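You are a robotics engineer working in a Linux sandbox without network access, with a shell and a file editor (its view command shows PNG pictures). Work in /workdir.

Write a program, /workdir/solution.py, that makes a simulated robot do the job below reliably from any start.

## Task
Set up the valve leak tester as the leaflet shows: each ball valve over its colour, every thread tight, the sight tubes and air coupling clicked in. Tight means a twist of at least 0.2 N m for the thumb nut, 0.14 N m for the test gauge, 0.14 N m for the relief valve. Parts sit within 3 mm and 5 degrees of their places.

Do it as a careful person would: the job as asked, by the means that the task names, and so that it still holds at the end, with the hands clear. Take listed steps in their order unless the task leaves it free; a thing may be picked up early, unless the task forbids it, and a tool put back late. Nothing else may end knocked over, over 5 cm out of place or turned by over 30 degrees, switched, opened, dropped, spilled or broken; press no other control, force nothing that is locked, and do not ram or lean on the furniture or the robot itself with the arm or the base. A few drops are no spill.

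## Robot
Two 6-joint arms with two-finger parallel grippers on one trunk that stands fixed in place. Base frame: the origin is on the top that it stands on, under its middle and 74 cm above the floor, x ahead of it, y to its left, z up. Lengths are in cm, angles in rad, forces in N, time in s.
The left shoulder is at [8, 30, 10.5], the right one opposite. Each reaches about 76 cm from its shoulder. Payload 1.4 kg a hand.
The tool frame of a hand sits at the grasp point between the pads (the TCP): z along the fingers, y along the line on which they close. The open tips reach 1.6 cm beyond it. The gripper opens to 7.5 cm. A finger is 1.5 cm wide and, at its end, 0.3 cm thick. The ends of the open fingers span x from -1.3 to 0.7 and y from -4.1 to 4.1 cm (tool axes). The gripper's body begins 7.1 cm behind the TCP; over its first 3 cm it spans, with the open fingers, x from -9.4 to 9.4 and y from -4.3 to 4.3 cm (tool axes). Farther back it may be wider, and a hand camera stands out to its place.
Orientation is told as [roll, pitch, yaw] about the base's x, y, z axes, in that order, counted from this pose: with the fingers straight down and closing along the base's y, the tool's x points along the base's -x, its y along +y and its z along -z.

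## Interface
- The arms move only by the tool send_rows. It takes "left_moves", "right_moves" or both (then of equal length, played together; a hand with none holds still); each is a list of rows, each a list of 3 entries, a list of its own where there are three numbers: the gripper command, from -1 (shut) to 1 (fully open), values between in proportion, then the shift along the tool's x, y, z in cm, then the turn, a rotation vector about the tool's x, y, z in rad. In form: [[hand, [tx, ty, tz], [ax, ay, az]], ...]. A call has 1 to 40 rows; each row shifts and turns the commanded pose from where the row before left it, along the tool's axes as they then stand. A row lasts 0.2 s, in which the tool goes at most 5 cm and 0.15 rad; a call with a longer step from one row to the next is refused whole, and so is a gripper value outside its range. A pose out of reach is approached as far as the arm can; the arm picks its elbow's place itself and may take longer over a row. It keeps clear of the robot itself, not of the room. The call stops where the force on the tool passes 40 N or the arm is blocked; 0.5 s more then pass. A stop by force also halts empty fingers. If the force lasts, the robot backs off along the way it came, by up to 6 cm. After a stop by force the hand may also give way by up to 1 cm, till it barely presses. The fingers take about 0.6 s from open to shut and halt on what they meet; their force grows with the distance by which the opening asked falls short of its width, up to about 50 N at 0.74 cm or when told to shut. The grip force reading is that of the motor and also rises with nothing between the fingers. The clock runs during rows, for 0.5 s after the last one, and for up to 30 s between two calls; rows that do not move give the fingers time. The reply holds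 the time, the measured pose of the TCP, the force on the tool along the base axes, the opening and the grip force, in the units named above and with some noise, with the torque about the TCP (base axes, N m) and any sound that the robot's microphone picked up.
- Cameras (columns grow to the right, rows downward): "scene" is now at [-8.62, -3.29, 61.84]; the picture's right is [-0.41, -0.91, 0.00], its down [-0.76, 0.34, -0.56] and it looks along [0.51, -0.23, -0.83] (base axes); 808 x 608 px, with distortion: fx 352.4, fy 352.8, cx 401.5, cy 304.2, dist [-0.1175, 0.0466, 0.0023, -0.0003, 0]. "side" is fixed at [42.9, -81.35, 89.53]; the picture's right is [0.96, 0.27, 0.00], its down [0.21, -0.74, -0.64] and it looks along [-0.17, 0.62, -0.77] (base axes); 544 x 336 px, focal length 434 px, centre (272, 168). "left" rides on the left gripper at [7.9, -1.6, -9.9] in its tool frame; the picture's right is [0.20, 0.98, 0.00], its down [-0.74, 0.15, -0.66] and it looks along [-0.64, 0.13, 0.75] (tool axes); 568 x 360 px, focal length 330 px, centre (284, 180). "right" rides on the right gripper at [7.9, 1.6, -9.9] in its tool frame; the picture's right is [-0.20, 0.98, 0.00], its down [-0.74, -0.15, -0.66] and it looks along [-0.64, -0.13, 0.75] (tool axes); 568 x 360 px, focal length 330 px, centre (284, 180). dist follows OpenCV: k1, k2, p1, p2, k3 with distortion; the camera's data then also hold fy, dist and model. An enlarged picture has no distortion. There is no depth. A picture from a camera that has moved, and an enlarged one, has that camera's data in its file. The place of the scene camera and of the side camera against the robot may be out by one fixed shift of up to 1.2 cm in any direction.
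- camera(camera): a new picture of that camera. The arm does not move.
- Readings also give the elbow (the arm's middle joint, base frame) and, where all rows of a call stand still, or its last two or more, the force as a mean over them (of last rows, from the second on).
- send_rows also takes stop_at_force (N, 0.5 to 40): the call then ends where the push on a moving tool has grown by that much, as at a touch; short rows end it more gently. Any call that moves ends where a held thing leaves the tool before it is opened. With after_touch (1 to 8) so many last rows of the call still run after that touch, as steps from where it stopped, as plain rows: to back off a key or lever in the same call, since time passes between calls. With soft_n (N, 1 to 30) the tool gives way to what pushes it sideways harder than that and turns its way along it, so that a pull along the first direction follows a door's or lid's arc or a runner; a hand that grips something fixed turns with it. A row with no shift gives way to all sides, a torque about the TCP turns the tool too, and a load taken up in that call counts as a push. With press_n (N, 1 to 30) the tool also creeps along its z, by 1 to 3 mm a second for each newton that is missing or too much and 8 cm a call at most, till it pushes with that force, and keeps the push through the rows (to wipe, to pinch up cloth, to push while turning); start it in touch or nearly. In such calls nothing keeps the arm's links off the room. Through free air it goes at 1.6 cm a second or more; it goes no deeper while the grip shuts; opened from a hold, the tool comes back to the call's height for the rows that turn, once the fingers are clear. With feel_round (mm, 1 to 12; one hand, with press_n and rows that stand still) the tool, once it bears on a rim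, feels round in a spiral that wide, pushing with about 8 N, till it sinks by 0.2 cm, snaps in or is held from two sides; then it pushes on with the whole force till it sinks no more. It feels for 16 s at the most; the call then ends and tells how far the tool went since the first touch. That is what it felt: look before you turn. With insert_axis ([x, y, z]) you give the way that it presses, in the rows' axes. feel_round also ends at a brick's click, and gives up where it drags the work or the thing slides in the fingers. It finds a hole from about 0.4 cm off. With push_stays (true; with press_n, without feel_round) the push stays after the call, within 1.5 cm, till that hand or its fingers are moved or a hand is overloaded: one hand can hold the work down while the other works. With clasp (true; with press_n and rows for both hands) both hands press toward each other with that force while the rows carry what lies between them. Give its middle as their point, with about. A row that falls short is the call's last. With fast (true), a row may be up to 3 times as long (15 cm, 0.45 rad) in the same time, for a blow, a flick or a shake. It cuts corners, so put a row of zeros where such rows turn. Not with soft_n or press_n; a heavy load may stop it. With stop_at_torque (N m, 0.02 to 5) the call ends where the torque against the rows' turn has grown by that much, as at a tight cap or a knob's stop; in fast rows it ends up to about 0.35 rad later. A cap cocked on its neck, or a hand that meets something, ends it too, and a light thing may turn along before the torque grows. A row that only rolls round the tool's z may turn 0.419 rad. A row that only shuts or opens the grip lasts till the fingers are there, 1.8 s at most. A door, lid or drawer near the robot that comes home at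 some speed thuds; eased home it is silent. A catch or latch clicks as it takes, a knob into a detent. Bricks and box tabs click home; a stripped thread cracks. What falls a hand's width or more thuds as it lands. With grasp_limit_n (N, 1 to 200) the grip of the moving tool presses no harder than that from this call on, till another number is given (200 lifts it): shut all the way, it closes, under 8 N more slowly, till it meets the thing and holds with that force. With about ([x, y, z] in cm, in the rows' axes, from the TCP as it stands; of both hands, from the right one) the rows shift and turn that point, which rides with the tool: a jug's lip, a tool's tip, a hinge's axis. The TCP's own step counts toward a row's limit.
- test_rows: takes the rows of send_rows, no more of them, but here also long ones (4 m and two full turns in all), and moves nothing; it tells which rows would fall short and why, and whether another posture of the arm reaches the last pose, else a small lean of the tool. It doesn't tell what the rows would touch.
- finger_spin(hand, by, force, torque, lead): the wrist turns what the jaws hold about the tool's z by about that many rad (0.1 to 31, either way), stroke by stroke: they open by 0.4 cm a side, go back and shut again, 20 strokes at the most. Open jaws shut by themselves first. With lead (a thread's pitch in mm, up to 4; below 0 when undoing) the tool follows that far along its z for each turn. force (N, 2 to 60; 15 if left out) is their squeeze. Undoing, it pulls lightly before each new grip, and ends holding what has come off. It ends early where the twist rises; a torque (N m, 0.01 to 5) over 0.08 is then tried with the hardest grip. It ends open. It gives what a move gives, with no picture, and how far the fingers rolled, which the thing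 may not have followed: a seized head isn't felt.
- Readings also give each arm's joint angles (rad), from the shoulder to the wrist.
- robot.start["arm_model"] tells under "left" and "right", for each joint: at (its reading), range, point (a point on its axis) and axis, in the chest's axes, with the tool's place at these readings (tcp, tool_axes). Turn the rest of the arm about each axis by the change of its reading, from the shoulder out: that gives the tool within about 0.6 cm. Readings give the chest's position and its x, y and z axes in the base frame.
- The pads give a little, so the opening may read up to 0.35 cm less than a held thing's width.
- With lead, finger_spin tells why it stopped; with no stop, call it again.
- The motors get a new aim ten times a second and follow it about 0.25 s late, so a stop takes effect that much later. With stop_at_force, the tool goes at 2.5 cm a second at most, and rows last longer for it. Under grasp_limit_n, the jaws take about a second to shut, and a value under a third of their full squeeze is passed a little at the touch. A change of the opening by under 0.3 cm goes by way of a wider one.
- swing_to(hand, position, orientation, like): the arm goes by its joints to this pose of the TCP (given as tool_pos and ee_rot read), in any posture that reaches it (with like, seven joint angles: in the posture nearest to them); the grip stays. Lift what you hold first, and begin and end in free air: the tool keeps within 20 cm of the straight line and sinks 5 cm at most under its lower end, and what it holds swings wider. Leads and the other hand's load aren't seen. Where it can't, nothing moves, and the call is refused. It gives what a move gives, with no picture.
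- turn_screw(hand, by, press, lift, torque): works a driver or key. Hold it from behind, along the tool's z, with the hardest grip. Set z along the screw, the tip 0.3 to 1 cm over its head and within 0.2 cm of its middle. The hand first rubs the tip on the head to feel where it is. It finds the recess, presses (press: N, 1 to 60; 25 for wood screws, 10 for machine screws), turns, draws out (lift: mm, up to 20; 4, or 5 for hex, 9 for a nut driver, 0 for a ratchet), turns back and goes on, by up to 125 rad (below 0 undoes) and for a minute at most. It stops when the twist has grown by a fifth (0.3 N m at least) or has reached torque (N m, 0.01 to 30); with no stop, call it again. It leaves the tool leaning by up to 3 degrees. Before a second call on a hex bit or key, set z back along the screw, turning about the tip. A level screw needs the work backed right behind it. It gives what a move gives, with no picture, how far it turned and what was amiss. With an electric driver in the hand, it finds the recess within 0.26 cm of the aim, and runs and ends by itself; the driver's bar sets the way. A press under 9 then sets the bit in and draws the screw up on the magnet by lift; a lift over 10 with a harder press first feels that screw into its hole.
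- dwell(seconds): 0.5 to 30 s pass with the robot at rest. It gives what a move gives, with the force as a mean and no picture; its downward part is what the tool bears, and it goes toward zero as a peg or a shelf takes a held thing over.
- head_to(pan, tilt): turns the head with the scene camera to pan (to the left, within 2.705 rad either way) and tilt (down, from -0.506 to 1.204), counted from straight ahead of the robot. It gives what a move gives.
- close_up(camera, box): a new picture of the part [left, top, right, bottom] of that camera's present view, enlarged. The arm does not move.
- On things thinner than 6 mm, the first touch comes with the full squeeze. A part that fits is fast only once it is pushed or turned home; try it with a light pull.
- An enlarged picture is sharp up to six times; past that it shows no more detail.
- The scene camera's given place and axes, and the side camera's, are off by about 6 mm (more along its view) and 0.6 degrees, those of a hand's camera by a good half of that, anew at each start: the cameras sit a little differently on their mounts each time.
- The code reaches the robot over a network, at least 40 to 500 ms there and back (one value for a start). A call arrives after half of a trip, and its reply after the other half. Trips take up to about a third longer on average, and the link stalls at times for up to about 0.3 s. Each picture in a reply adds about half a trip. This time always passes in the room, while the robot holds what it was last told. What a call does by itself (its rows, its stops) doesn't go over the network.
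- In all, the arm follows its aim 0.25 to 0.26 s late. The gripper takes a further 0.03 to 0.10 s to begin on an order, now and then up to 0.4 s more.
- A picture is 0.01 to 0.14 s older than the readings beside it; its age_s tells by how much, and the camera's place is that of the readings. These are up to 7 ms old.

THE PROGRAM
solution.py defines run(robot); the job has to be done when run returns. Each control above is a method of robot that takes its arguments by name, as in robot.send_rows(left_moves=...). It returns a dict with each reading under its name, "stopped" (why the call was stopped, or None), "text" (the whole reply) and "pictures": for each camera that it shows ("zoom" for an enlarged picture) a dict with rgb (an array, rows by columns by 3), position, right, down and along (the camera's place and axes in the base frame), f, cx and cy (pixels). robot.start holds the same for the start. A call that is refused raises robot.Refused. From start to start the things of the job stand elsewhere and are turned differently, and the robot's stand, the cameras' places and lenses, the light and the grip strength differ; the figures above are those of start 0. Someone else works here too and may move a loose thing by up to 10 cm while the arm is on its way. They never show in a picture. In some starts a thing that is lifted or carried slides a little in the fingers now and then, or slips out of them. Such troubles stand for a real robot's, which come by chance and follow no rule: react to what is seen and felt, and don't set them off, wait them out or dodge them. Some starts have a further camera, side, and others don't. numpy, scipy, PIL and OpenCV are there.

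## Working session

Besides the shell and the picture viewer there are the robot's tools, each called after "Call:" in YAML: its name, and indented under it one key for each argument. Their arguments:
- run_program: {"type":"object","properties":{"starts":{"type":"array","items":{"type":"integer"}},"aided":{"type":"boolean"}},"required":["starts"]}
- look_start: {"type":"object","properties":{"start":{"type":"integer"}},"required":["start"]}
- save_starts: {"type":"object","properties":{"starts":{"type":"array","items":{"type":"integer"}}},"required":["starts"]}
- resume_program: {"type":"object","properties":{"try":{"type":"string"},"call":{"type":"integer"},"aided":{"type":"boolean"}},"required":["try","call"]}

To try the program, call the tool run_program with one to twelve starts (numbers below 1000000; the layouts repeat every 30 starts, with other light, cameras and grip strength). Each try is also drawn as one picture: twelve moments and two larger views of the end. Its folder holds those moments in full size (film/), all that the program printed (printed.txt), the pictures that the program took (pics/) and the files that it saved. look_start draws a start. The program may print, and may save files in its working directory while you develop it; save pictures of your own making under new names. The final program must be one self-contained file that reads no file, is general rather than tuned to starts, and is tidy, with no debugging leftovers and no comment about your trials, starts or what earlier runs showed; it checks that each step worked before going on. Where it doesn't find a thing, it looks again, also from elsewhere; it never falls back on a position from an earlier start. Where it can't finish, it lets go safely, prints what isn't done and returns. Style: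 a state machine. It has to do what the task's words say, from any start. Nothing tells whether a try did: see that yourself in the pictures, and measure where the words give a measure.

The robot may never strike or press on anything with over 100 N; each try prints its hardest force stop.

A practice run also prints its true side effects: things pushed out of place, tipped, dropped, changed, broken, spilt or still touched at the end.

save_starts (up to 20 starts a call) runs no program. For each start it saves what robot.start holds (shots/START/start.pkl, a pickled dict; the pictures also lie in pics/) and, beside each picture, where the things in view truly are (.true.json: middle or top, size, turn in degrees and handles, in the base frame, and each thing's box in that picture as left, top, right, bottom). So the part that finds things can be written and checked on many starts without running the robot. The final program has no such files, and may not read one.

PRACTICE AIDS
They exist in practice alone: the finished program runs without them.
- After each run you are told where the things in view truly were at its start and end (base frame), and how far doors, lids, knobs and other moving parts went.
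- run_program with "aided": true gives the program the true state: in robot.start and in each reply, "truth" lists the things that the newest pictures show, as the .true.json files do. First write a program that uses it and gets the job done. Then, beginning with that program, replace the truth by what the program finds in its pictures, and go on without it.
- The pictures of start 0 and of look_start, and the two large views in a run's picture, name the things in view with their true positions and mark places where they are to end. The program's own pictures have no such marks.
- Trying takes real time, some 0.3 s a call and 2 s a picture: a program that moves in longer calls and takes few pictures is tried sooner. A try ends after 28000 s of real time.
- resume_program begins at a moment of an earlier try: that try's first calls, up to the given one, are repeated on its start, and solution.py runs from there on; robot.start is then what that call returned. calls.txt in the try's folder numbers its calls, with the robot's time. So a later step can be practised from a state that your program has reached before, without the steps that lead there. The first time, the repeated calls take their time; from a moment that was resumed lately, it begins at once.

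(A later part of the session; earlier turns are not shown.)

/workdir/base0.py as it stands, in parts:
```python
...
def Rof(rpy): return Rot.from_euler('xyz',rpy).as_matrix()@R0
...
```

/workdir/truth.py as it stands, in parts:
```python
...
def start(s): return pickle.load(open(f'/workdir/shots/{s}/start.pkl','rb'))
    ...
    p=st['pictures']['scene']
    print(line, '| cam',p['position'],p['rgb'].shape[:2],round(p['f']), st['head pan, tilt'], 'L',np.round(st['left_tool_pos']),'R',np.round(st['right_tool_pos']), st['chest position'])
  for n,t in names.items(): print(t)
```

View /workdir/tmp/a.png

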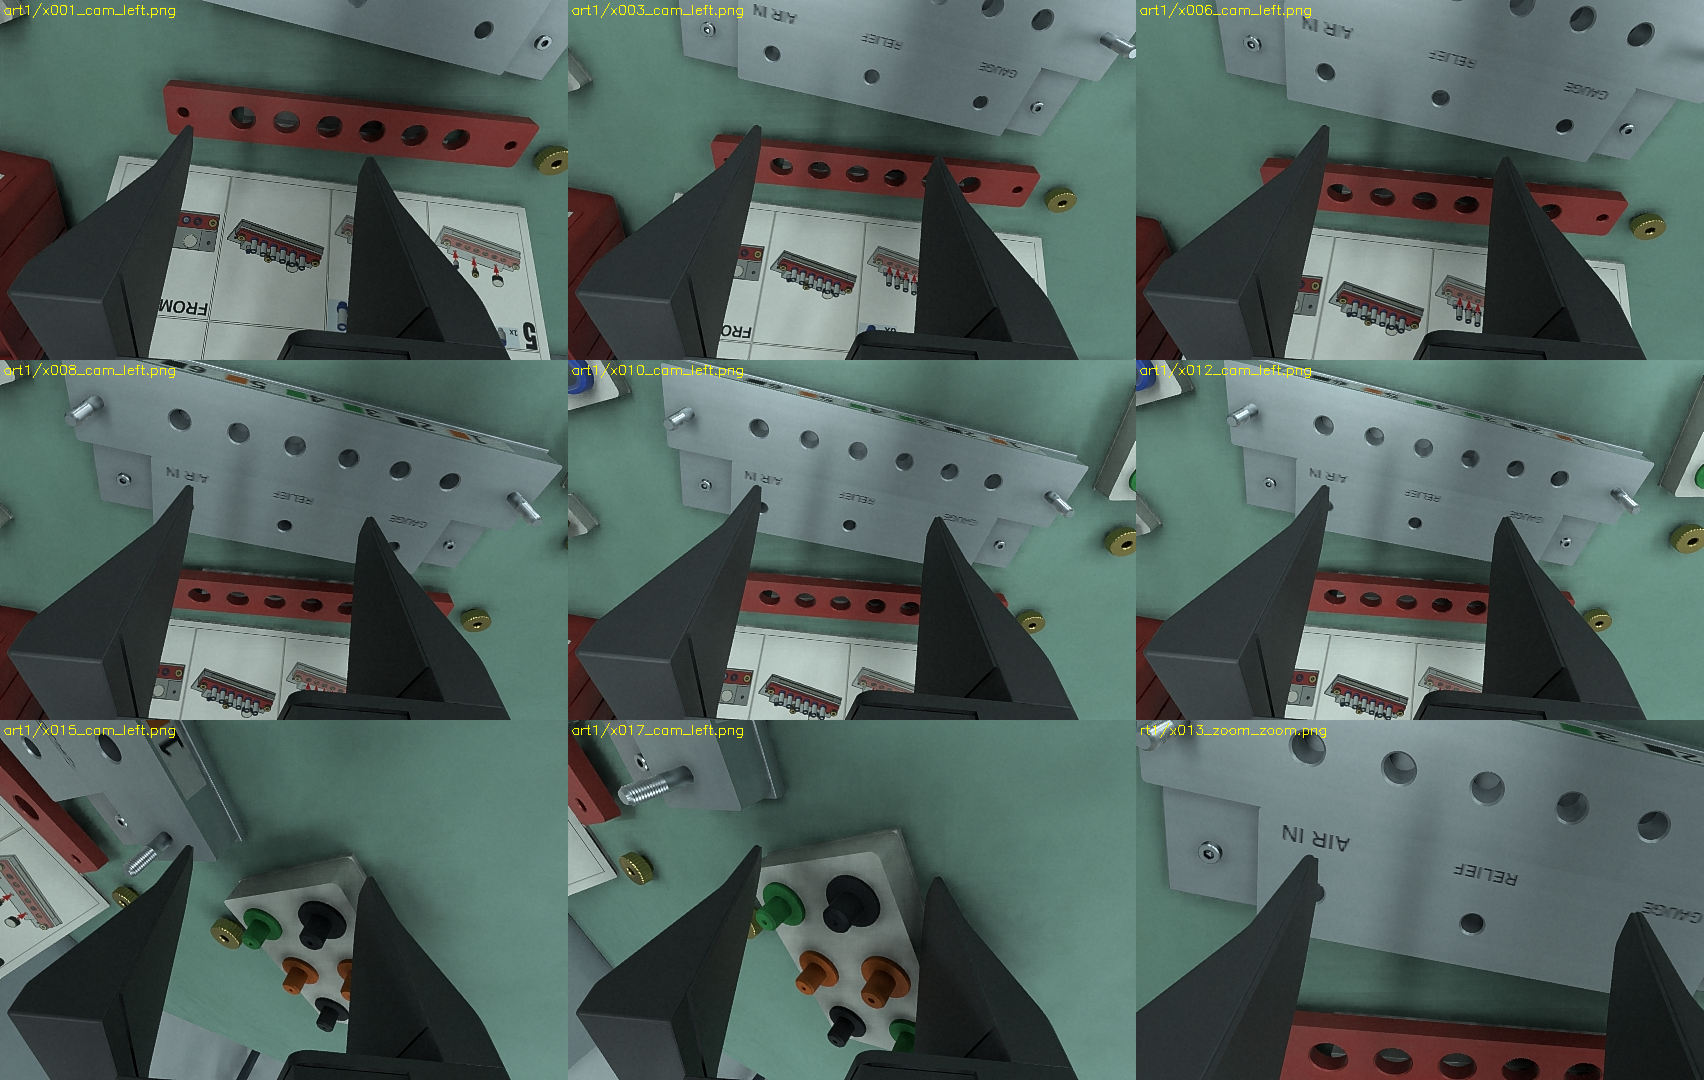

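View /workdir/runs/004_start1/x018_cam_scene.png

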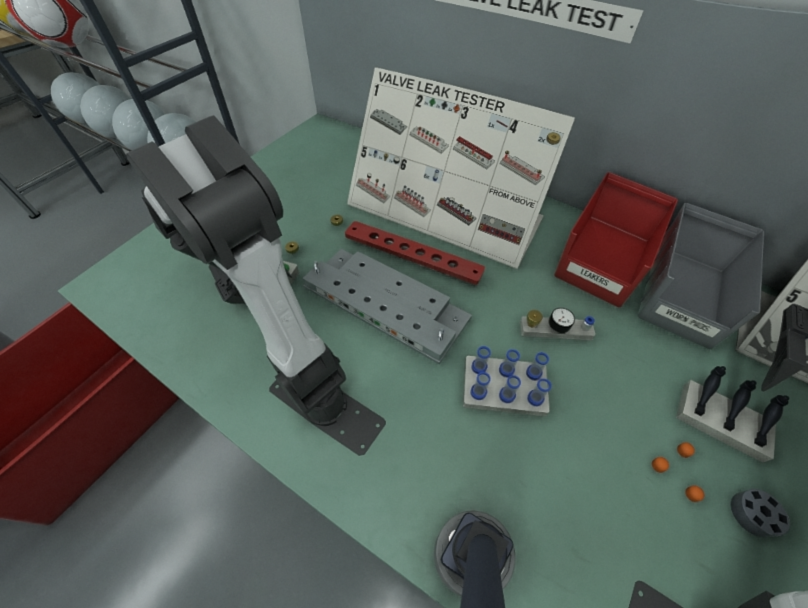

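```bash
cd /workdir && cat > kin0.py <<'E'
import numpy as np
from scipy.spatial.transform import Rotation as Rot
import cv2
def rot(v): return cv2.Rodrigues(np.asarray(v,float))[0]
def logr(R): return Rot.from_matrix(R).as_rotvec()
LIVE=[0,1,3,4,5,6]
class Kin:
    def __init__(s,start,hand):
        m=start['arm_model'][hand]; c=np.array([0,0,10.5])
        s.at=np.array(m['at'])[LIVE]; s.lim=np.array(m['range'])[LIVE]
        s.pt=np.array(m['point'])[LIVE]+c; s.ax=np.array(m['axis'])[LIVE]; s.ax/=np.linalg.norm(s.ax,axis=1)[:,None]
        s.tcp=np.array(m['tcp'])+c; U,_,V=np.linalg.svd(np.array(m['tool_axes']).T); s.R=U@V
    def fk(s,q,jac=False):
        R=np.eye(3); t=np.zeros(3); A=[];P=[]
        for a,p,d in zip(s.ax,s.pt,q-s.at):
            A.append(R@a); P.append(R@p+t)
            Q=rot(a*d); t=t+R@(p-Q@p); R=R@Q
        p=R@s.tcp+t; R=R@s.R
        if not jac: return p,R
        A=np.array(A);P=np.array(P)
        return p,R,np.vstack([np.cross(A,p-P).T,A.T]),P
    def ik(s,p,R,q):
        q=np.array(q,float); W=np.array([1,1,1,20,20,20.])
        for i in range(60):
            pp,RR,J,_=s.fk(q,True); e=np.r_[p-pp,logr(R@RR.T)]*W
            if np.linalg.norm(e)<1e-3: return q,True
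            J=J*W[:,None]; d=np.linalg.solve(J.T@J+np.eye(6)*0.5,J.T@e); q+=d*min(1,0.4/np.abs(d).max())
        return q,False
    def margin(s,q): return min((q-s.lim[:,0]).min(),(s.lim[:,1]-q).min())
E
cat > t1.py <<'E'
from kin0 import *; from base0 import *; import truth
st=truth.start(1); K=Kin(st,'left')
L=pickle.load(open('runs/004_start1/log.pkl','rb'))
for d in L:
    if 'left_tool_pos' in d:
        q=np.array(d['left_joint angles'])[LIVE]; p,R=K.fk(q)
        print(np.round(p-d['left_tool_pos'],2),np.round(logr(R@Rof(d['left_ee_rot']).T),4),q)
for d in L:
    for k,p in d['pics'].items(): print(k,p)
print(np.round(K.fk(K.at,True)[3],2))
for s in [0,1,2,3]:
    m=truth.start(s)['arm_model']['left']; K=Kin(truth.start(s),'left'); p,R,J,P=K.fk(np.array([0,0,np.pi/2,np.pi/2,np.pi/2,0]),True); print(np.round(p,2),np.round(P,2).tolist(),np.round(R,4).tolist())
E
python3 t1.py
```

```text
[ 0.   -0.01 -0.03] [ 0.0003  0.0004 -0.0001] [0.007 0.339 1.292 1.525 1.564 0.009]
[0.02 0.02 0.01] [ 0.0017 -0.0019  0.0009] [-0.059  0.099  1.567  1.485  1.566 -0.054]
[0.03 0.01 0.02] [ 0.0017 -0.0019 -0.0001] [-0.059  0.099  1.567  1.485  1.566 -0.054]
[-0.01  0.01 -0.03] [-0.0002  0.0021 -0.0001] [-0.061  0.091  1.735  1.323  1.566 -0.058]
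[0.03 0.   0.01] [ 0.0003 -0.002  -0.0001] [-0.077 -0.138  1.955  1.323  1.566 -0.073]
[-0.01  0.   -0.02] [-0.0003  0.0009 -0.0005] [-0.077 -0.051  1.784  1.522  1.569 -0.075]
[-0.02 -0.02  0.  ] [-0.0004  0.0004 -0.0005] [-0.073 -0.037  1.772  1.524  1.576 -0.073]
[ 0.03  0.01 -0.  ] [-0.0001  0.0005 -0.0013] [-1.326 -0.094  2.25   0.859  1.124 -0.307]
[-0.03  0.    0.  ] [-0.0021  0.0004  0.0006] [-1.391  0.159  2.084  0.908  1.094 -0.246]
left {'position': array([29.09, 28.09, 25.97]), 'right': array([-0.2064,  0.9785, -0.0034]), 'down': array([0.747 , 0.1599, 0.6454]), 'along': array([ 0.6321,  0.1307, -0.7638]), 'f': 329.8, 'cx': 284.0, 'cy': 180.0, 'age_s': 0.027, 'file': 'x001_cam_left.png'}
left {'position': array([23.1 , 30.04, 26.38]), 'right': array([-0.2086,  0.978 , -0.0034]), 'down': array([0.7448, 0.1611, 0.6476]), 'along': array([ 0.6339,  0.1325, -0.762 ]), 'f': 329.8, 'cx': 284.0, 'cy': 180.0, 'age_s': 0.035, 'file': 'x003_cam_left.png'}
left {'position': array([23.15, 30.12, 22.36]), 'right': array([-0.2083,  0.9781, -0.0042]), 'down': array([0.7417, 0.1607, 0.6513]), 'along': array([ 0.6376,  0.1325, -0.7588]), 'f': 329.8, 'cx': 284.0, 'cy': 180.0, 'age_s': 0.046, 'file': 'x006_cam_left.png'}
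left {'position': array([17.24, 30.15, 22.33]), 'right': array([-0.2072,  0.9783, -0.0051]), 'down': array([0.7376, 0.1596, 0.6561]), 'along': array([ 0.6427,  0.1323, -0.7547]), 'f': 329.8, 'cx': 284.0, 'cy': 180.0, 'age_s': 0.03, 'file': 'x008_cam_left.png'}
left {'position': array([17.92, 30.22, 26.18]), 'right': array([-0.2069,  0.9783,  0.0124]), 'down': array([0.8068, 0.1634, 0.5678]), 'along': array([ 0.5534,  0.1274, -0.8231]), 'f': 329.8, 'cx': 284.0, 'cy': 180.0, 'age_s': 0.021, 'file': 'x010_cam_left.png'}
left {'position': array([18.28, 30.24, 26.2 ]), 'right': array([-0.2033,  0.9789,  0.021 ]), 'down': array([0.8103, 0.1563, 0.5649]), 'along': array([ 0.5496,  0.1319, -0.825 ]), 'f': 329.8, 'cx': 284.0, 'cy': 180.0, 'age_s': 0.046, 'file': 'x012_cam_left.png'}
zoom {'position': array([18.28, 30.24, 26.2 ]), 'right': array([-0.2033,  0.9789,  0.021 ]), 'down': array([0.8103, 0.1563, 0.5649]), 'along': array([ 0.5496,  0.1318, -0.825 ]), 'f': 593.6, 'cx': 345.2, 'cy': 234.0, 'age_s': 0.022, 'file': 'x013_zoom_zoom.png'}
left {'position': array([10.03, 42.37, 12.39]), 'right': array([-0.8335,  0.3669, -0.413 ]), 'down': array([-0.0477,  0.697 ,  0.7155]), 'along': array([ 0.5504,  0.6161, -0.5634]), 'f': 329.8, 'cx': 284.0, 'cy': 180.0, 'age_s': 0.019, 'file': 'x015_cam_left.png'}
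left {'position': array([10.76, 46.07, 12.05]), 'right': array([-0.8666,  0.1959, -0.4589]), 'down': array([-0.1337,  0.7949,  0.5919]), 'along': array([ 0.4807,  0.5743, -0.6627]), 'f': 329.8, 'cx': 284.0, 'cy': 180.0, 'age_s': 0.03, 'file': 'x017_cam_left.png'}
scene {'position': array([-8.95,  4.65, 62.25]), 'right': array([ 5.505e-01, -8.348e-01, -1.000e-04]), 'down': array([-0.6692, -0.4412, -0.5979]), 'along': array([ 0.4991,  0.3292, -0.8015]), 'f': 404.6, 'cx': 401.5, 'cy': 304.2, 'fy': 405.1, 'dist': array([-0.1175,  0.0466,  0.0023, -0.0003,  0.    ]), 'model': 'radial', 'age_s': 0.021, 'file': 'x018_cam_scene.png'}
[[ 6.   30.    6.41]
 [ 8.   29.98 10.5 ]
 [19.09 29.88 34.46]
 [44.26 29.66 36.06]
 [48.17 29.63 28.63]
 [44.2  29.63 25.13]]
[28.1  30.   18.88] [[6.0, 30.0, 6.41], [8.0, 30.0, 10.5], [8.0, 30.0, 36.9], [32.49, 30.0, 42.91], [36.44, 30.0, 35.51], [32.49, 29.99, 31.98]] [[-1.0, 0.0001, 0.0001], [0.0001, 1.0, 0.0001], [-0.0001, 0.0001, -1.0]]
[28.1  30.   18.87] [[6.0, 30.0, 6.41], [8.0, 30.0, 10.5], [8.0, 30.0, 36.9], [32.5, 29.99, 42.91], [36.45, 30.0, 35.5], [32.5, 30.0, 31.98]] [[-1.0, 0.0001, 0.0001], [0.0001, 1.0, -0.0], [-0.0001, -0.0, -1.0]]
[28.09 30.   18.87] [[6.0, 30.0, 6.41], [8.0, 30.0, 10.5], [8.0, 29.99, 36.91], [32.5, 30.0, 42.91], [36.45, 30.0, 35.51], [32.49, 30.0, 31.98]] [[-1.0, -0.0001, 0.0], [-0.0001, 1.0, 0.0], [-0.0, 0.0, -1.0]]
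[28.1  30.   18.87] [[6.0, 30.0, 6.41], [8.0, 30.0, 10.5], [8.0, 29.99, 36.9], [32.5, 30.0, 42.9], [36.45, 30.0, 35.5], [32.5, 30.0, 31.97]] [[-1.0, 0.0, -0.0002], [0.0, 1.0, 0.0001], [0.0002, 0.0001, -1.0]]
```

```bash
cd /workdir && cat > base1.py <<'E'
import numpy as np, cv2, pickle, time
from scipy.spatial.transform import Rotation as Rot
np.set_printoptions(suppress=True,linewidth=200)
def rot(v): return cv2.Rodrigues(np.asarray(v,float))[0]
def logr(R): return Rot.from_matrix(R).as_rotvec()
def Rx(a): return rot([a,0,0])
def Ry(a): return rot([0,a,0])
def Rz(a): return rot([0,0,a])
R0=np.diag([-1.,1,-1])
def Rof(rpy): return Rot.from_euler('xyz',rpy).as_matrix()@R0
def rpyof(R): return Rot.from_matrix(R@R0.T).as_euler('xyz')
LIVE=[0,1,3,4,5,6]
LO=np.array([-2.58,-1.535,0.30,-1.535,0.035,-2.059]); HI=np.array([2.58,2.059,3.054,1.535,3.106,2.059])
class Kin:
    """q: yaw, shoulder, elbow, wrist pitch, wrist yaw, roll in a convention common to both arms"""
    def __init__(s,hand):
        s.sg=1. if hand=='left' else -1.
        s.base=np.array([6,30*s.sg,10.5])
    def from_read(s,a):
        q=np.array(a)[LIVE]; return np.array([-s.sg*q[0],q[1],q[2],q[3],s.sg*(q[4]-np.pi/2)+np.pi/2,s.sg*q[5]])
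    def chain(s,q):
        R1=Rz(q[0]); p2=s.base+R1@[2,0,0]; R2=R1@Ry(q[1]); p3=p2+R2@[0,0,26.4]
        R3=R2@Ry(q[2]-np.pi/2); p4=p3+R3@[24.5,0,6.0]; R4=R3@Ry(q[3]-np.pi/2); p5=p4+R4@[0,0,-7.4]
        R5=R4@Rx(q[4]-np.pi/2); R6=R5@Rz(q[5]); p=p5+R6@[-4.4,0,-16.63]
        return p,R6@R0,np.array([s.base,p2,p3,p4,p5,p5]),np.array([R1[:,2],R1[:,1],R1[:,1],R1[:,1],R4[:,0],R5[:,2]])
    def fk(s,q): return s.chain(q)[:2]
    def jac(s,q):
        p,R,P,A=s.chain(q); return np.vstack([np.cross(A,p-P).T,A.T])
    def ik(s,p,R):
        R6=R@R0; w=np.asarray(p)-R6@[-4.4,0,-16.63]-s.base
        q1=np.arctan2(w[1],w[0]); M=Rz(-q1)@R6
        ph=np.arctan2(M[0,2],M[2,2]); q5=-np.arcsin(np.clip(M[1,2],-1,1)); q6=np.arctan2(M[1,0],M[1,1])
        r=np.hypot(w[0],w[1])-2+7.4*np.sin(ph); z=w[2]+7.4*np.cos(ph)
        a,b=26.4,np.hypot(24.5,6); c=(r*r+z*z-a*a-b*b)/(2*a*b)
        if abs(c)>1: return None
        bend=np.arccos(c); q2=np.arctan2(r,z)-np.arctan2(b*np.sin(bend),a+b*np.cos(bend)); q3=bend+np.arctan2(6,24.5)
        return np.array([q1,q2,q3,ph+np.pi-q2-q3,q5+np.pi/2,q6])
    def margin(s,p,R):
        q=s.ik(p,R); return -1. if q is None else min((q-LO).min(),(HI-q).min())
    def pose(s,p,yaw=0.,tilt=0.):
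        """tool axes at p: yaw from the radial direction, tilt = fingers leaning outward"""
        b=np.arctan2(p[1]-s.base[1],p[0]-s.base[0]); return Rz(b)@Ry(-tilt)@Rz(yaw)@R0
class X:
    def __init__(s,robot,hand):
        s.r=robot; s.h=hand; s.last=robot.start; s.g=1.; s.n=0; s.log=[]; s.K=Kin(hand)
        s.p,s.R=s.meas()
    def meas(s): return np.array(s.last[s.h+'_tool_pos']),Rof(s.last[s.h+'_ee_rot'])
    def rec(s,r,tag,t0=None,show=True):
        s.last=r if s.h+'_tool_pos' in r else s.last
        h=s.h
        d={k:v for k,v in r.items() if k!='pictures'}; d['tag']=tag; d['cmd']=(s.p.copy(),s.R.copy()); d['pics']={}; d['q']=s.K.from_read(s.last[h+'_joint angles']); d['meas']=s.meas()
        for k,p in r['pictures'].items():
            fn=f'x{s.n:03d}_{tag}_{k}.png'; cv2.imwrite(fn,p['rgb'][:,:,::-1]); d['pics'][k]={a:b for a,b in p.items() if a!='rgb'}; d['pics'][k]['file']=fn
        s.n+=1; s.log.append(d); pickle.dump(s.log,open('log.pkl','wb'))
        if show and h+'_tool_pos' in r:
            qc=s.K.ik(s.p,s.R)
            extra=[l for l in r['text'].split('\n') if not any(l.startswith(k) for k in ('clock','left_','right_','chest','head','left joints','right joints'))]
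            print(s.n-1,tag,'t',r['clock'],'cmd',np.round(s.p,2),'err',np.round(s.meas()[0]-s.p,2),'qe',None if qc is None else np.round((d['q']-qc)*1000).astype(int),'q',np.round(d['q'],3),'F',r[h+'_contact_force'],'M',r[h+'_moment'],'o',r[h+'_opening'],r[h+'_gripper_force'],r['stopped'] or '',extra or '')
        return r
    def rows(s,p,R,step=4.,astep=.14):
        dp=np.array(p)-s.p; rv=logr(s.R.T@R)
        n=max(1,int(np.ceil(max(np.linalg.norm(dp)/step,np.linalg.norm(rv)/astep))))
        out=[];Rc=s.R.copy()
        for i in range(n):
            out.append([s.g,list(Rc.T@dp/n),list(rv/n)]); Rc=Rc@rot(rv/n)
            m=s.K.margin(s.p+dp*(i+1)/n,Rc)
            if m<0: raise RuntimeError(f'unreachable {p} {i}/{n} {s.K.ik(s.p+dp*(i+1)/n,Rc)}')
        return out
    def send(s,rows,tag='rows',**k):
        return s.rec(s.r.send_rows(**{s.h+'_moves':rows},**k),tag)
    def go(s,p,R=None,tag='go',step=4.,hold=2,**k):
        R=s.R if R is None else R
        if np.shape(R)==(3,): R=Rof(R)
        rows=s.rows(p,R,step)+[[s.g,[0,0,0],[0,0,0]]]*hold
        for i in range(0,len(rows),40):
            r=s.r.send_rows(**{s.h+'_moves':rows[i:i+40]},**k)
        s.p=np.array(p,float); s.R=R
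        return s.rec(r,tag)
    def goj(s,p,R,tag='goj',hold=2):
        q0=s.K.ik(s.p,s.R); q1=s.K.ik(p,R)
        if s.K.margin(p,R)<0: raise RuntimeError(f'unreachable {p} {q1}')
        n=max(1,int(np.ceil(max(np.abs(q1-q0).max()/0.07,np.linalg.norm(logr(s.R.T@R))/0.1)))); rows=[]
        for i in range(1,n+1):
            pp,RR=s.K.fk(q0+(q1-q0)*i/n); rows.append([s.g,list(s.R.T@(pp-s.p)),list(logr(s.R.T@RR))]); s.p,s.R=pp,RR
        rows+=[[s.g,[0,0,0],[0,0,0]]]*hold
        for i in range(0,len(rows),40):
            r=s.r.send_rows(**{s.h+'_moves':rows[i:i+40]})
        return s.rec(r,tag)
    def swing(s,p,R,tag='swing'):
        r=s.r.swing_to(hand=s.h,position=list(map(float,p)),orientation=list(rpyof(R))); s.p=np.array(p,float); s.R=R; return s.rec(r,tag)
    def grip(s,g,n=5,**k):
        s.g=g; return s.send([[g,[0,0,0],[0,0,0]]]*n,'grip',**k)
    def cam(s,tag='cam',c=None):
        return s.rec(s.r.camera(camera=c or s.h),tag)
    def zoom(s,box,tag='zoom',c=None):
        return s.rec(s.r.close_up(camera=c or s.h,box=box),tag)
E
cat > t1.py <<'E'
from base1 import *; import truth
L=pickle.load(open('runs/004_start1/log.pkl','rb'))
K=Kin('left')
for d in L:
    if 'left_tool_pos' in d:
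        q=K.from_read(d['left_joint angles']); p,R=K.fk(q)
        print(np.round(p-d['left_tool_pos'],2),np.round(logr(R@Rof(d['left_ee_rot']).T),4),np.round(K.ik(d['left_tool_pos'],Rof(d['left_ee_rot']))-q,4))
K=Kin('right')
for s in range(8):
    d=truth.start(s); q=K.from_read(d['right_joint angles']); p,R=K.fk(q)
    print(np.round(p-d['right_tool_pos'],2),np.round(logr(R@Rof(d['right_ee_rot']).T),4),np.round(K.ik(d['right_tool_pos'],Rof(d['right_ee_rot']))-q,4))
K=Kin('left')
for yaw in (0,1.57,1.9):
  for tilt in (0,.1,.2,.35,.5,.7):
    print(yaw,tilt,[ (r,max([z for z in np.arange(0,40,.5) if K.margin([6+r,30,z],K.pose([6+r,30,z],yaw,tilt))>0.02],default=None)) for r in range(12,64,5)].__repr__().replace('np.float64',''))
E
python3 t1.py
```

```text
[-0.   -0.01 -0.03] [ 0.0003  0.0005 -0.    ] [ 0.0004 -0.0002 -0.0011  0.0008 -0.0003 -0.0004]
[0.02 0.02 0.01] [ 0.0017 -0.0019  0.001 ] [ 0.0002  0.001  -0.0006  0.0015 -0.0016 -0.0011]
[0.03 0.01 0.02] [ 0.0017 -0.0019 -0.    ] [ 0.0007  0.0006  0.0003  0.001  -0.0016 -0.0007]
[-0.02  0.01 -0.04] [-0.0002  0.0021  0.    ] [-0.0005 -0.0013 -0.0004 -0.0004  0.0001  0.0005]
[0.03 0.   0.01] [ 0.0003 -0.0019  0.    ] [ 0.0002  0.0008 -0.      0.0012 -0.0002 -0.0002]
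[-0.02 -0.   -0.02] [-0.0003  0.001  -0.0004] [-0.0001 -0.0002 -0.0009  0.0001  0.0002  0.0005]
[-0.02 -0.02 -0.  ] [-0.0004  0.0005 -0.0005] [ 0.0005  0.0003 -0.0005 -0.0003  0.0004 -0.    ]
[ 0.03  0.   -0.01] [-0.0002  0.0006 -0.0012] [ 0.0016 -0.0009  0.0007  0.0001 -0.0006 -0.0004]
[-0.03 -0.01 -0.  ] [-0.0022  0.0004  0.0007] [-0.001  -0.0015  0.0013 -0.0022  0.      0.0004]
[-0.03 -0.05  0.03] [-0.002   0.0002 -0.0021] [0.0012 0.0001 0.001  0.0005 0.0012 0.0008]
[ 0.01 -0.02  0.04] [-0.0004 -0.0005  0.001 ] [ 0.0002  0.0001  0.0016 -0.0012  0.0004 -0.0012]
[-0.   -0.   -0.04] [-0.0004  0.0015  0.001 ] [-0.0003 -0.0013 -0.0002 -0.      0.0004 -0.0007]
[ 0.04 -0.    0.03] [-0.0004 -0.0015  0.002 ] [-0.0004 -0.0003  0.002  -0.0002  0.0004 -0.0016]
[ 0.01  0.02 -0.01] [-0.0004  0.0005  0.    ] [-0.0006 -0.0011  0.0012 -0.0006  0.0003  0.0006]
[-0.02  0.04 -0.02] [0.0016 0.0015 0.001 ] [-0.0003 -0.0006 -0.0001 -0.0007 -0.0016 -0.0007]
[-0.04  0.02  0.01] [-0.0003  0.0005  0.001 ] [-0.0008  0.0011 -0.0013 -0.0003  0.0003 -0.0002]
[ 0.03 -0.05 -0.  ] [-0.0004 -0.0025  0.001 ] [ 0.001   0.0015 -0.0018  0.0028  0.0005 -0.002 ]
0 0 [(12, (15.0)), (17, (16.5)), (22, (17.0)), (27, (17.0)), (32, (15.5)), (37, (13.0)), (42, (8.5)), (47, (0.5)), (52, None), (57, None), (62, None)]
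0 0.1 [(12, (16.5)), (17, (18.5)), (22, (19.5)), (27, (19.0)), (32, (18.0)), (37, (16.0)), (42, (12.5)), (47, (6.5)), (52, None), (57, None), (62, None)]
0 0.2 [(12, (18.0)), (17, (20.0)), (22, (21.5)), (27, (21.5)), (32, (21.0)), (37, (19.0)), (42, (16.0)), (47, (11.0)), (52, (0.0)), (57, None), (62, None)]
0 0.35 [(12, (20.0)), (17, (23.0)), (22, (25.0)), (27, (25.5)), (32, (25.0)), (37, (24.0)), (42, (21.5)), (47, (17.0)), (52, (9.5)), (57, None), (62, None)]
0 0.5 [(12, (23.0)), (17, (26.5)), (22, (28.5)), (27, (29.5)), (32, (29.0)), (37, (28.0)), (42, (26.0)), (47, (22.5)), (52, (16.5)), (57, (7.5)), (62, None)]
0 0.7 [(12, (28.0)), (17, (31.5)), (22, (33.5)), (27, (35.0)), (32, (35.0)), (37, (34.0)), (42, (32.0)), (47, (29.0)), (52, (24.0)), (57, (17.5)), (62, (8.0))]
1.57 0 [(12, (13.0)), (17, (15.5)), (22, (17.0)), (27, (17.0)), (32, (16.5)), (37, (15.0)), (42, (12.5)), (47, (7.5)), (52, None), (57, None), (62, None)]
1.57 0.1 [(12, (14.5)), (17, (17.5)), (22, (19.0)), (27, (20.0)), (32, (19.5)), (37, (18.5)), (42, (16.0)), (47, (12.0)), (52, (5.5)), (57, None), (62, None)]
1.57 0.2 [(12, (15.5)), (17, (19.0)), (22, (21.5)), (27, (22.5)), (32, (22.5)), (37, (21.5)), (42, (19.5)), (47, (16.5)), (52, (10.5)), (57, None), (62, None)]
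1.57 0.35 [(12, (17.5)), (17, (22.0)), (22, (25.0)), (27, (26.5)), (32, (27.0)), (37, (26.5)), (42, (25.0)), (47, (22.0)), (52, (17.5)), (57, (9.0)), (62, None)]
1.57 0.5 [(12, (18.5)), (17, (25.5)), (22, (29.0)), (27, (30.5)), (32, (31.5)), (37, (31.0)), (42, (30.0)), (47, (27.5)), (52, (23.0)), (57, (16.5)), (62, (6.0))]
1.57 0.7 [(12, (15.0)), (17, (30.0)), (22, (34.5)), (27, (36.5)), (32, (37.5)), (37, (37.5)), (42, (36.0)), (47, (34.0)), (52, (30.0)), (57, (24.5)), (62, (17.5))]
1.9 0 [(12, (12.5)), (17, (15.0)), (22, (16.5)), (27, (17.0)), (32, (17.0)), (37, (15.5)), (42, (13.0)), (47, (9.0)), (52, (2.0)), (57, None), (62, None)]
1.9 0.1 [(12, (13.5)), (17, (17.0)), (22, (19.0)), (27, (20.0)), (32, (20.0)), (37, (19.0)), (42, (17.0)), (47, (13.5)), (52, (8.0)), (57, None), (62, None)]
1.9 0.2 [(12, (14.5)), (17, (18.5)), (22, (21.0)), (27, (22.5)), (32, (23.0)), (37, (22.0)), (42, (20.5)), (47, (17.5)), (52, (13.0)), (57, (3.0)), (62, None)]
1.9 0.35 [(12, (16.0)), (17, (21.5)), (22, (25.0)), (27, (26.5)), (32, (27.5)), (37, (27.0)), (42, (26.0)), (47, (23.5)), (52, (19.5)), (57, (12.5)), (62, None)]
1.9 0.5 [(12, (16.0)), (17, (25.0)), (22, (29.0)), (27, (31.0)), (32, (32.0)), (37, (32.0)), (42, (31.0)), (47, (29.0)), (52, (25.0)), (57, (19.0)), (62, (10.0))]
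1.9 0.7 [(12, (10.0)), (17, (29.5)), (22, (35.0)), (27, (37.5)), (32, (38.5)), (37, (38.5)), (42, (37.5)), (47, (35.5)), (52, (32.0)), (57, (27.0)), (62, (20.5))]
```

```bash
cd /workdir && cat base1.py > solution.py; cat >> solution.py <<'E'
def run(robot):
    x=X(robot,'left'); K=x.K
    def at(p,yaw=0,tilt=0,tag='go'):
        p=np.array(p,float); x.goj(p,K.pose(p,yaw,tilt),tag)
    p=[30,30,13]; x.swing(p,K.pose(p))
    for d in [[0,0,0],[0,0,0],[.2,0,0],[.2,0,0],[.2,0,0],[.2,0,0],[.2,0,0],[-.2,0,0],[-.2,0,0],[-.2,0,0],[-.2,0,0],[-.2,0,0],[0,.2,0],[0,.2,0],[0,.2,0],[0,.2,0],[0,.2,0],[0,-.2,0],[0,-.2,0],[0,-.2,0],[0,-.2,0],[0,-.2,0],[0,0,-2],[0,0,.2],[0,0,.2],[0,0,.2],[0,0,.2],[0,0,.2],[0,0,2]]:
        x.go(x.p+d,tag='fr',hold=1)
    for p,yaw,tilt in [([24,32,15],0,0),([27,32,16],0,0),([26,32,10],0,0),([26,38,10],-.3,0),([26,26,10],0,0),([30,32,20],0,.3),([34,32,20],0,.5),([28,34,14],1.5,0),([28,40,12],1.5,0),([28,30,14],-1.5,0),([28,22,12],-1.5,0),([28,32,14],-.8,0),([28,32,14],.7,0),([22,32,12],0,0),([22,32,8],0,0),([30,32,12],0,-.1),([24,46,12],-.9,0),([24,46,12],0,0),([18,54,12],0,0),([24,18,13],0,0),([24,18,13],1.2,0),([22,12,13],0,0),([36,10,12],0,.1),([38,34,12],1.5,0),([38,34,12],-1.5,0)]:
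        at(p,yaw,tilt); x.cam()
    at([24,16,14],1.5,0)
    x.cam(c='scene'); x.cam(c='side')
    x.grip(-1); x.cam(); x.cam(c='scene')
E
```

```text
(no output)
```

Call:
run_program:
  starts: [1]
  aided: true

```text
start 1: the program ran to its end; ended at 137 s after 88 calls; force stops 0; side effects: none; picture: runs/005_start1/film.png
truly, at the start (base frame, cm): ball valve middle [17.1, 58.0, 2.3], turned -166.0 degrees; ball valve middle [20.4, 63.5, 2.3], turned -166.0 degrees; ball valve middle [22.7, 54.6, 2.3], turned -166.0 degrees; ball valve middle [16.0, 62.4, 2.3], turned -166.0 degrees; ball valve middle [21.5, 59.1, 2.3], turned -166.0 degrees; ball valve middle [18.2, 53.5, 2.3], turned -166.0 degrees; clamp plate middle [41.5, 36.0, 1.8], turned -83.0 degrees; thumb nut middle [29.1, 58.5, 0.8], turned 159.0 degrees; sight tube middle [20.9, 10.2, 3.8], turned -154.0 degrees; sight tube middle [23.0, 6.0, 3.8], turned -154.0 degrees; sight tube middle [25.0, 1.9, 3.8], turned -154.0 degrees; sight tube middle [25.1, 12.2, 3.8], turned -154.0 degrees; sight tube middle [27.1, 8.0, 3.8], turned -154.0 degrees; sight tube middle [29.1, 3.9, 3.8], turned -154.0 degrees; test gauge middle [40.7, 3.8, 2.6], turned -61.0 degrees; relief valve middle [38.2, 8.2, 2.7], turned -61.0 degrees
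truly, at the end (base frame, cm): ball valve middle [17.1, 58.0, 2.3], turned -166.0 degrees; ball valve middle [20.4, 63.5, 2.3], turned -166.0 degrees; ball valve middle [22.7, 54.6, 2.3], turned -166.0 degrees; ball valve middle [16.0, 62.4, 2.3], turned -166.0 degrees; ball valve middle [21.5, 59.1, 2.3], turned -166.0 degrees; ball valve middle [18.2, 53.5, 2.3], turned -166.0 degrees; clamp plate middle [41.5, 36.0, 1.8], turned -83.0 degrees; thumb nut middle [29.1, 58.5, 0.8], turned 159.0 degrees; thumb nut middle [41.0, 55.9, 0.8], turned 152.0 degrees; sight tube middle [20.9, 10.2, 3.8], turned -154.0 degrees; sight tube middle [23.0, 6.0, 3.8], turned -154.0 degrees; sight tube middle [25.0, 1.9, 3.8], turned -154.0 degrees; sight tube middle [25.1, 12.2, 3.8], turned -154.0 degrees; sight tube middle [27.1, 8.0, 3.8], turned -154.0 degrees; sight tube middle [29.1, 3.9, 3.8], turned -154.0 degrees; test gauge middle [40.7, 3.8, 2.6], turned -61.0 degrees
6 go t 76.6 cmd [22. 32. 12.] err [ 0.03  0.08 -0.01] qe [ 3 11 -7  5  2  7] q [ 0.127 -0.246  2.061  1.335  1.573  0.007] F [1.6, 0.2, 1.3] M [0.01, 0.04, 0.03] o 7.5 0.1  
58 go t 78.5 cmd [22. 32.  8.] err [0.09 0.06 0.29] qe [  3  -2 -11   8   2   5] q [ 0.127 -0.246  2.206  1.176  1.573  0.005] F [-0.9, 0.0, 1.1] M [0.03, 0.0, 0.04] o 7.5 0.1  
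60 go t 81.3 cmd [30. 32. 12.] err [-0.1   0.11 -0.16] qe [  4 -10  17 -14   2  -2] q [ 0.087  0.129  1.735  1.37   1.573 -0.002] F [-2.8, 0.7, -1.1] M [0.0, 0.0, 0.0] o 7.5 0.0  
62 go t 85.0 cmd [24. 46. 12.] err [ 0.1  -0.02 -0.03] qe [ -6  13 -11   8   5   4] q [ 0.593  0.007  1.841  1.304  1.576 -0.768] F [2.0, 1.4, 0.9] M [-0.05, 0.04, 0.02] o 7.5 0.1  
64 go t 88.7 cmd [24. 46. 12.] err [-0.22 -0.25 -0.12] qe [-6 -4 10  3  3 -9] q [ 0.721  0.044  1.806  1.3    1.574 -0.009] F [-1.9, -1.7, 0.2] M [-0.06, 0.05, -0.01] o 7.5 0.0  
66 go t 91.2 cmd [18. 54. 12.] err [ 0.04 -0.24 -0.18] qe [-7 -6 15 -8  5  0] q [1.1   0.147 1.696 1.3   1.576 0.   ] F [-0.5, -2.8, -2.0] M [0.0, 0.03, 0.0] o 7.5 0.0  
68 go t 97.4 cmd [24. 18. 13.] err [ 0.1  -0.08 -0.13] qe [ 2  5  0 -5 -5  0] q [-0.586 -0.04   1.85   1.332  1.566  0.   ] F [2.2, -0.4, 0.6] M [-0.04, 0.03, 0.04] o 7.5 0.1  
70 go t 101.7 cmd [24. 18. 13.] err [ 0.09 -0.07 -0.13] qe [ -2   5   0  -6  -4 -14] q [-0.415 -0.133  1.934  1.34   1.567  1.011] F [1.9, -1.0, 1.3] M [0.06, 0.02, -0.02] o 7.5 0.1  
72 go t 105.9 cmd [22. 12. 13.] err [-0.18  0.24 -0.14] qe [ 4 -8 15 -2 -4  7] q [-0.84   0.04   1.772  1.335  1.567  0.007] F [-2.3, 2.5, -2.6] M [0.03, -0.05, 0.03] o 7.5 0.1  
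74 go t 108.6 cmd [36. 10. 12.] err [-0.5   0.17  0.  ] qe [ -4 -18  27  -5   2   0] q [-0.592  0.407  1.342  1.297  1.573  0.   ] F [-6.2, 3.1, -3.2] M [0.0, -0.05, -0.01] o 7.5 0.0  
76 go t 114.4 cmd [38. 34. 12.] err [ 0.27 -0.06 -0.29] qe [ -7  15  -7  -4   3 -13] q [0.251 0.23  1.599 1.316 1.574 1.353] F [2.9, -0.6, 0.0] M [0.02, -0.02, 0.0] o 7.5 0.1  
78 go t 124.3 cmd [38. 34. 12.] err [ 0.01  0.16 -0.27] qe [ 7  8  1 -2 -2 -1] q [-0.003  0.223  1.607  1.318  1.569 -1.367] F [2.8, 1.2, 1.2] M [0.0, 0.03, 0.04] o 7.5 0.0  
80 go t 134.1 cmd [24. 16. 14.] err [ 0.05  0.08 -0.12] qe [  7   1   6  -9  -7 -20] q [-0.466 -0.138  1.901  1.377  1.564  1.292] F [1.9, 1.0, 1.6] M [0.0, 0.0, -0.02] o 7.5 0.0  
83 grip t 136.6 cmd [24. 16. 14.] err [-0.01 -0.02 -0.15] qe [ 0 -1  6 -9 -2 -8] q [-0.473 -0.14   1.901  1.377  1.569  1.304] F [1.3, -0.9, 1.2] M [0.01, 0.03, 0.0] o 0.0 38.7
```

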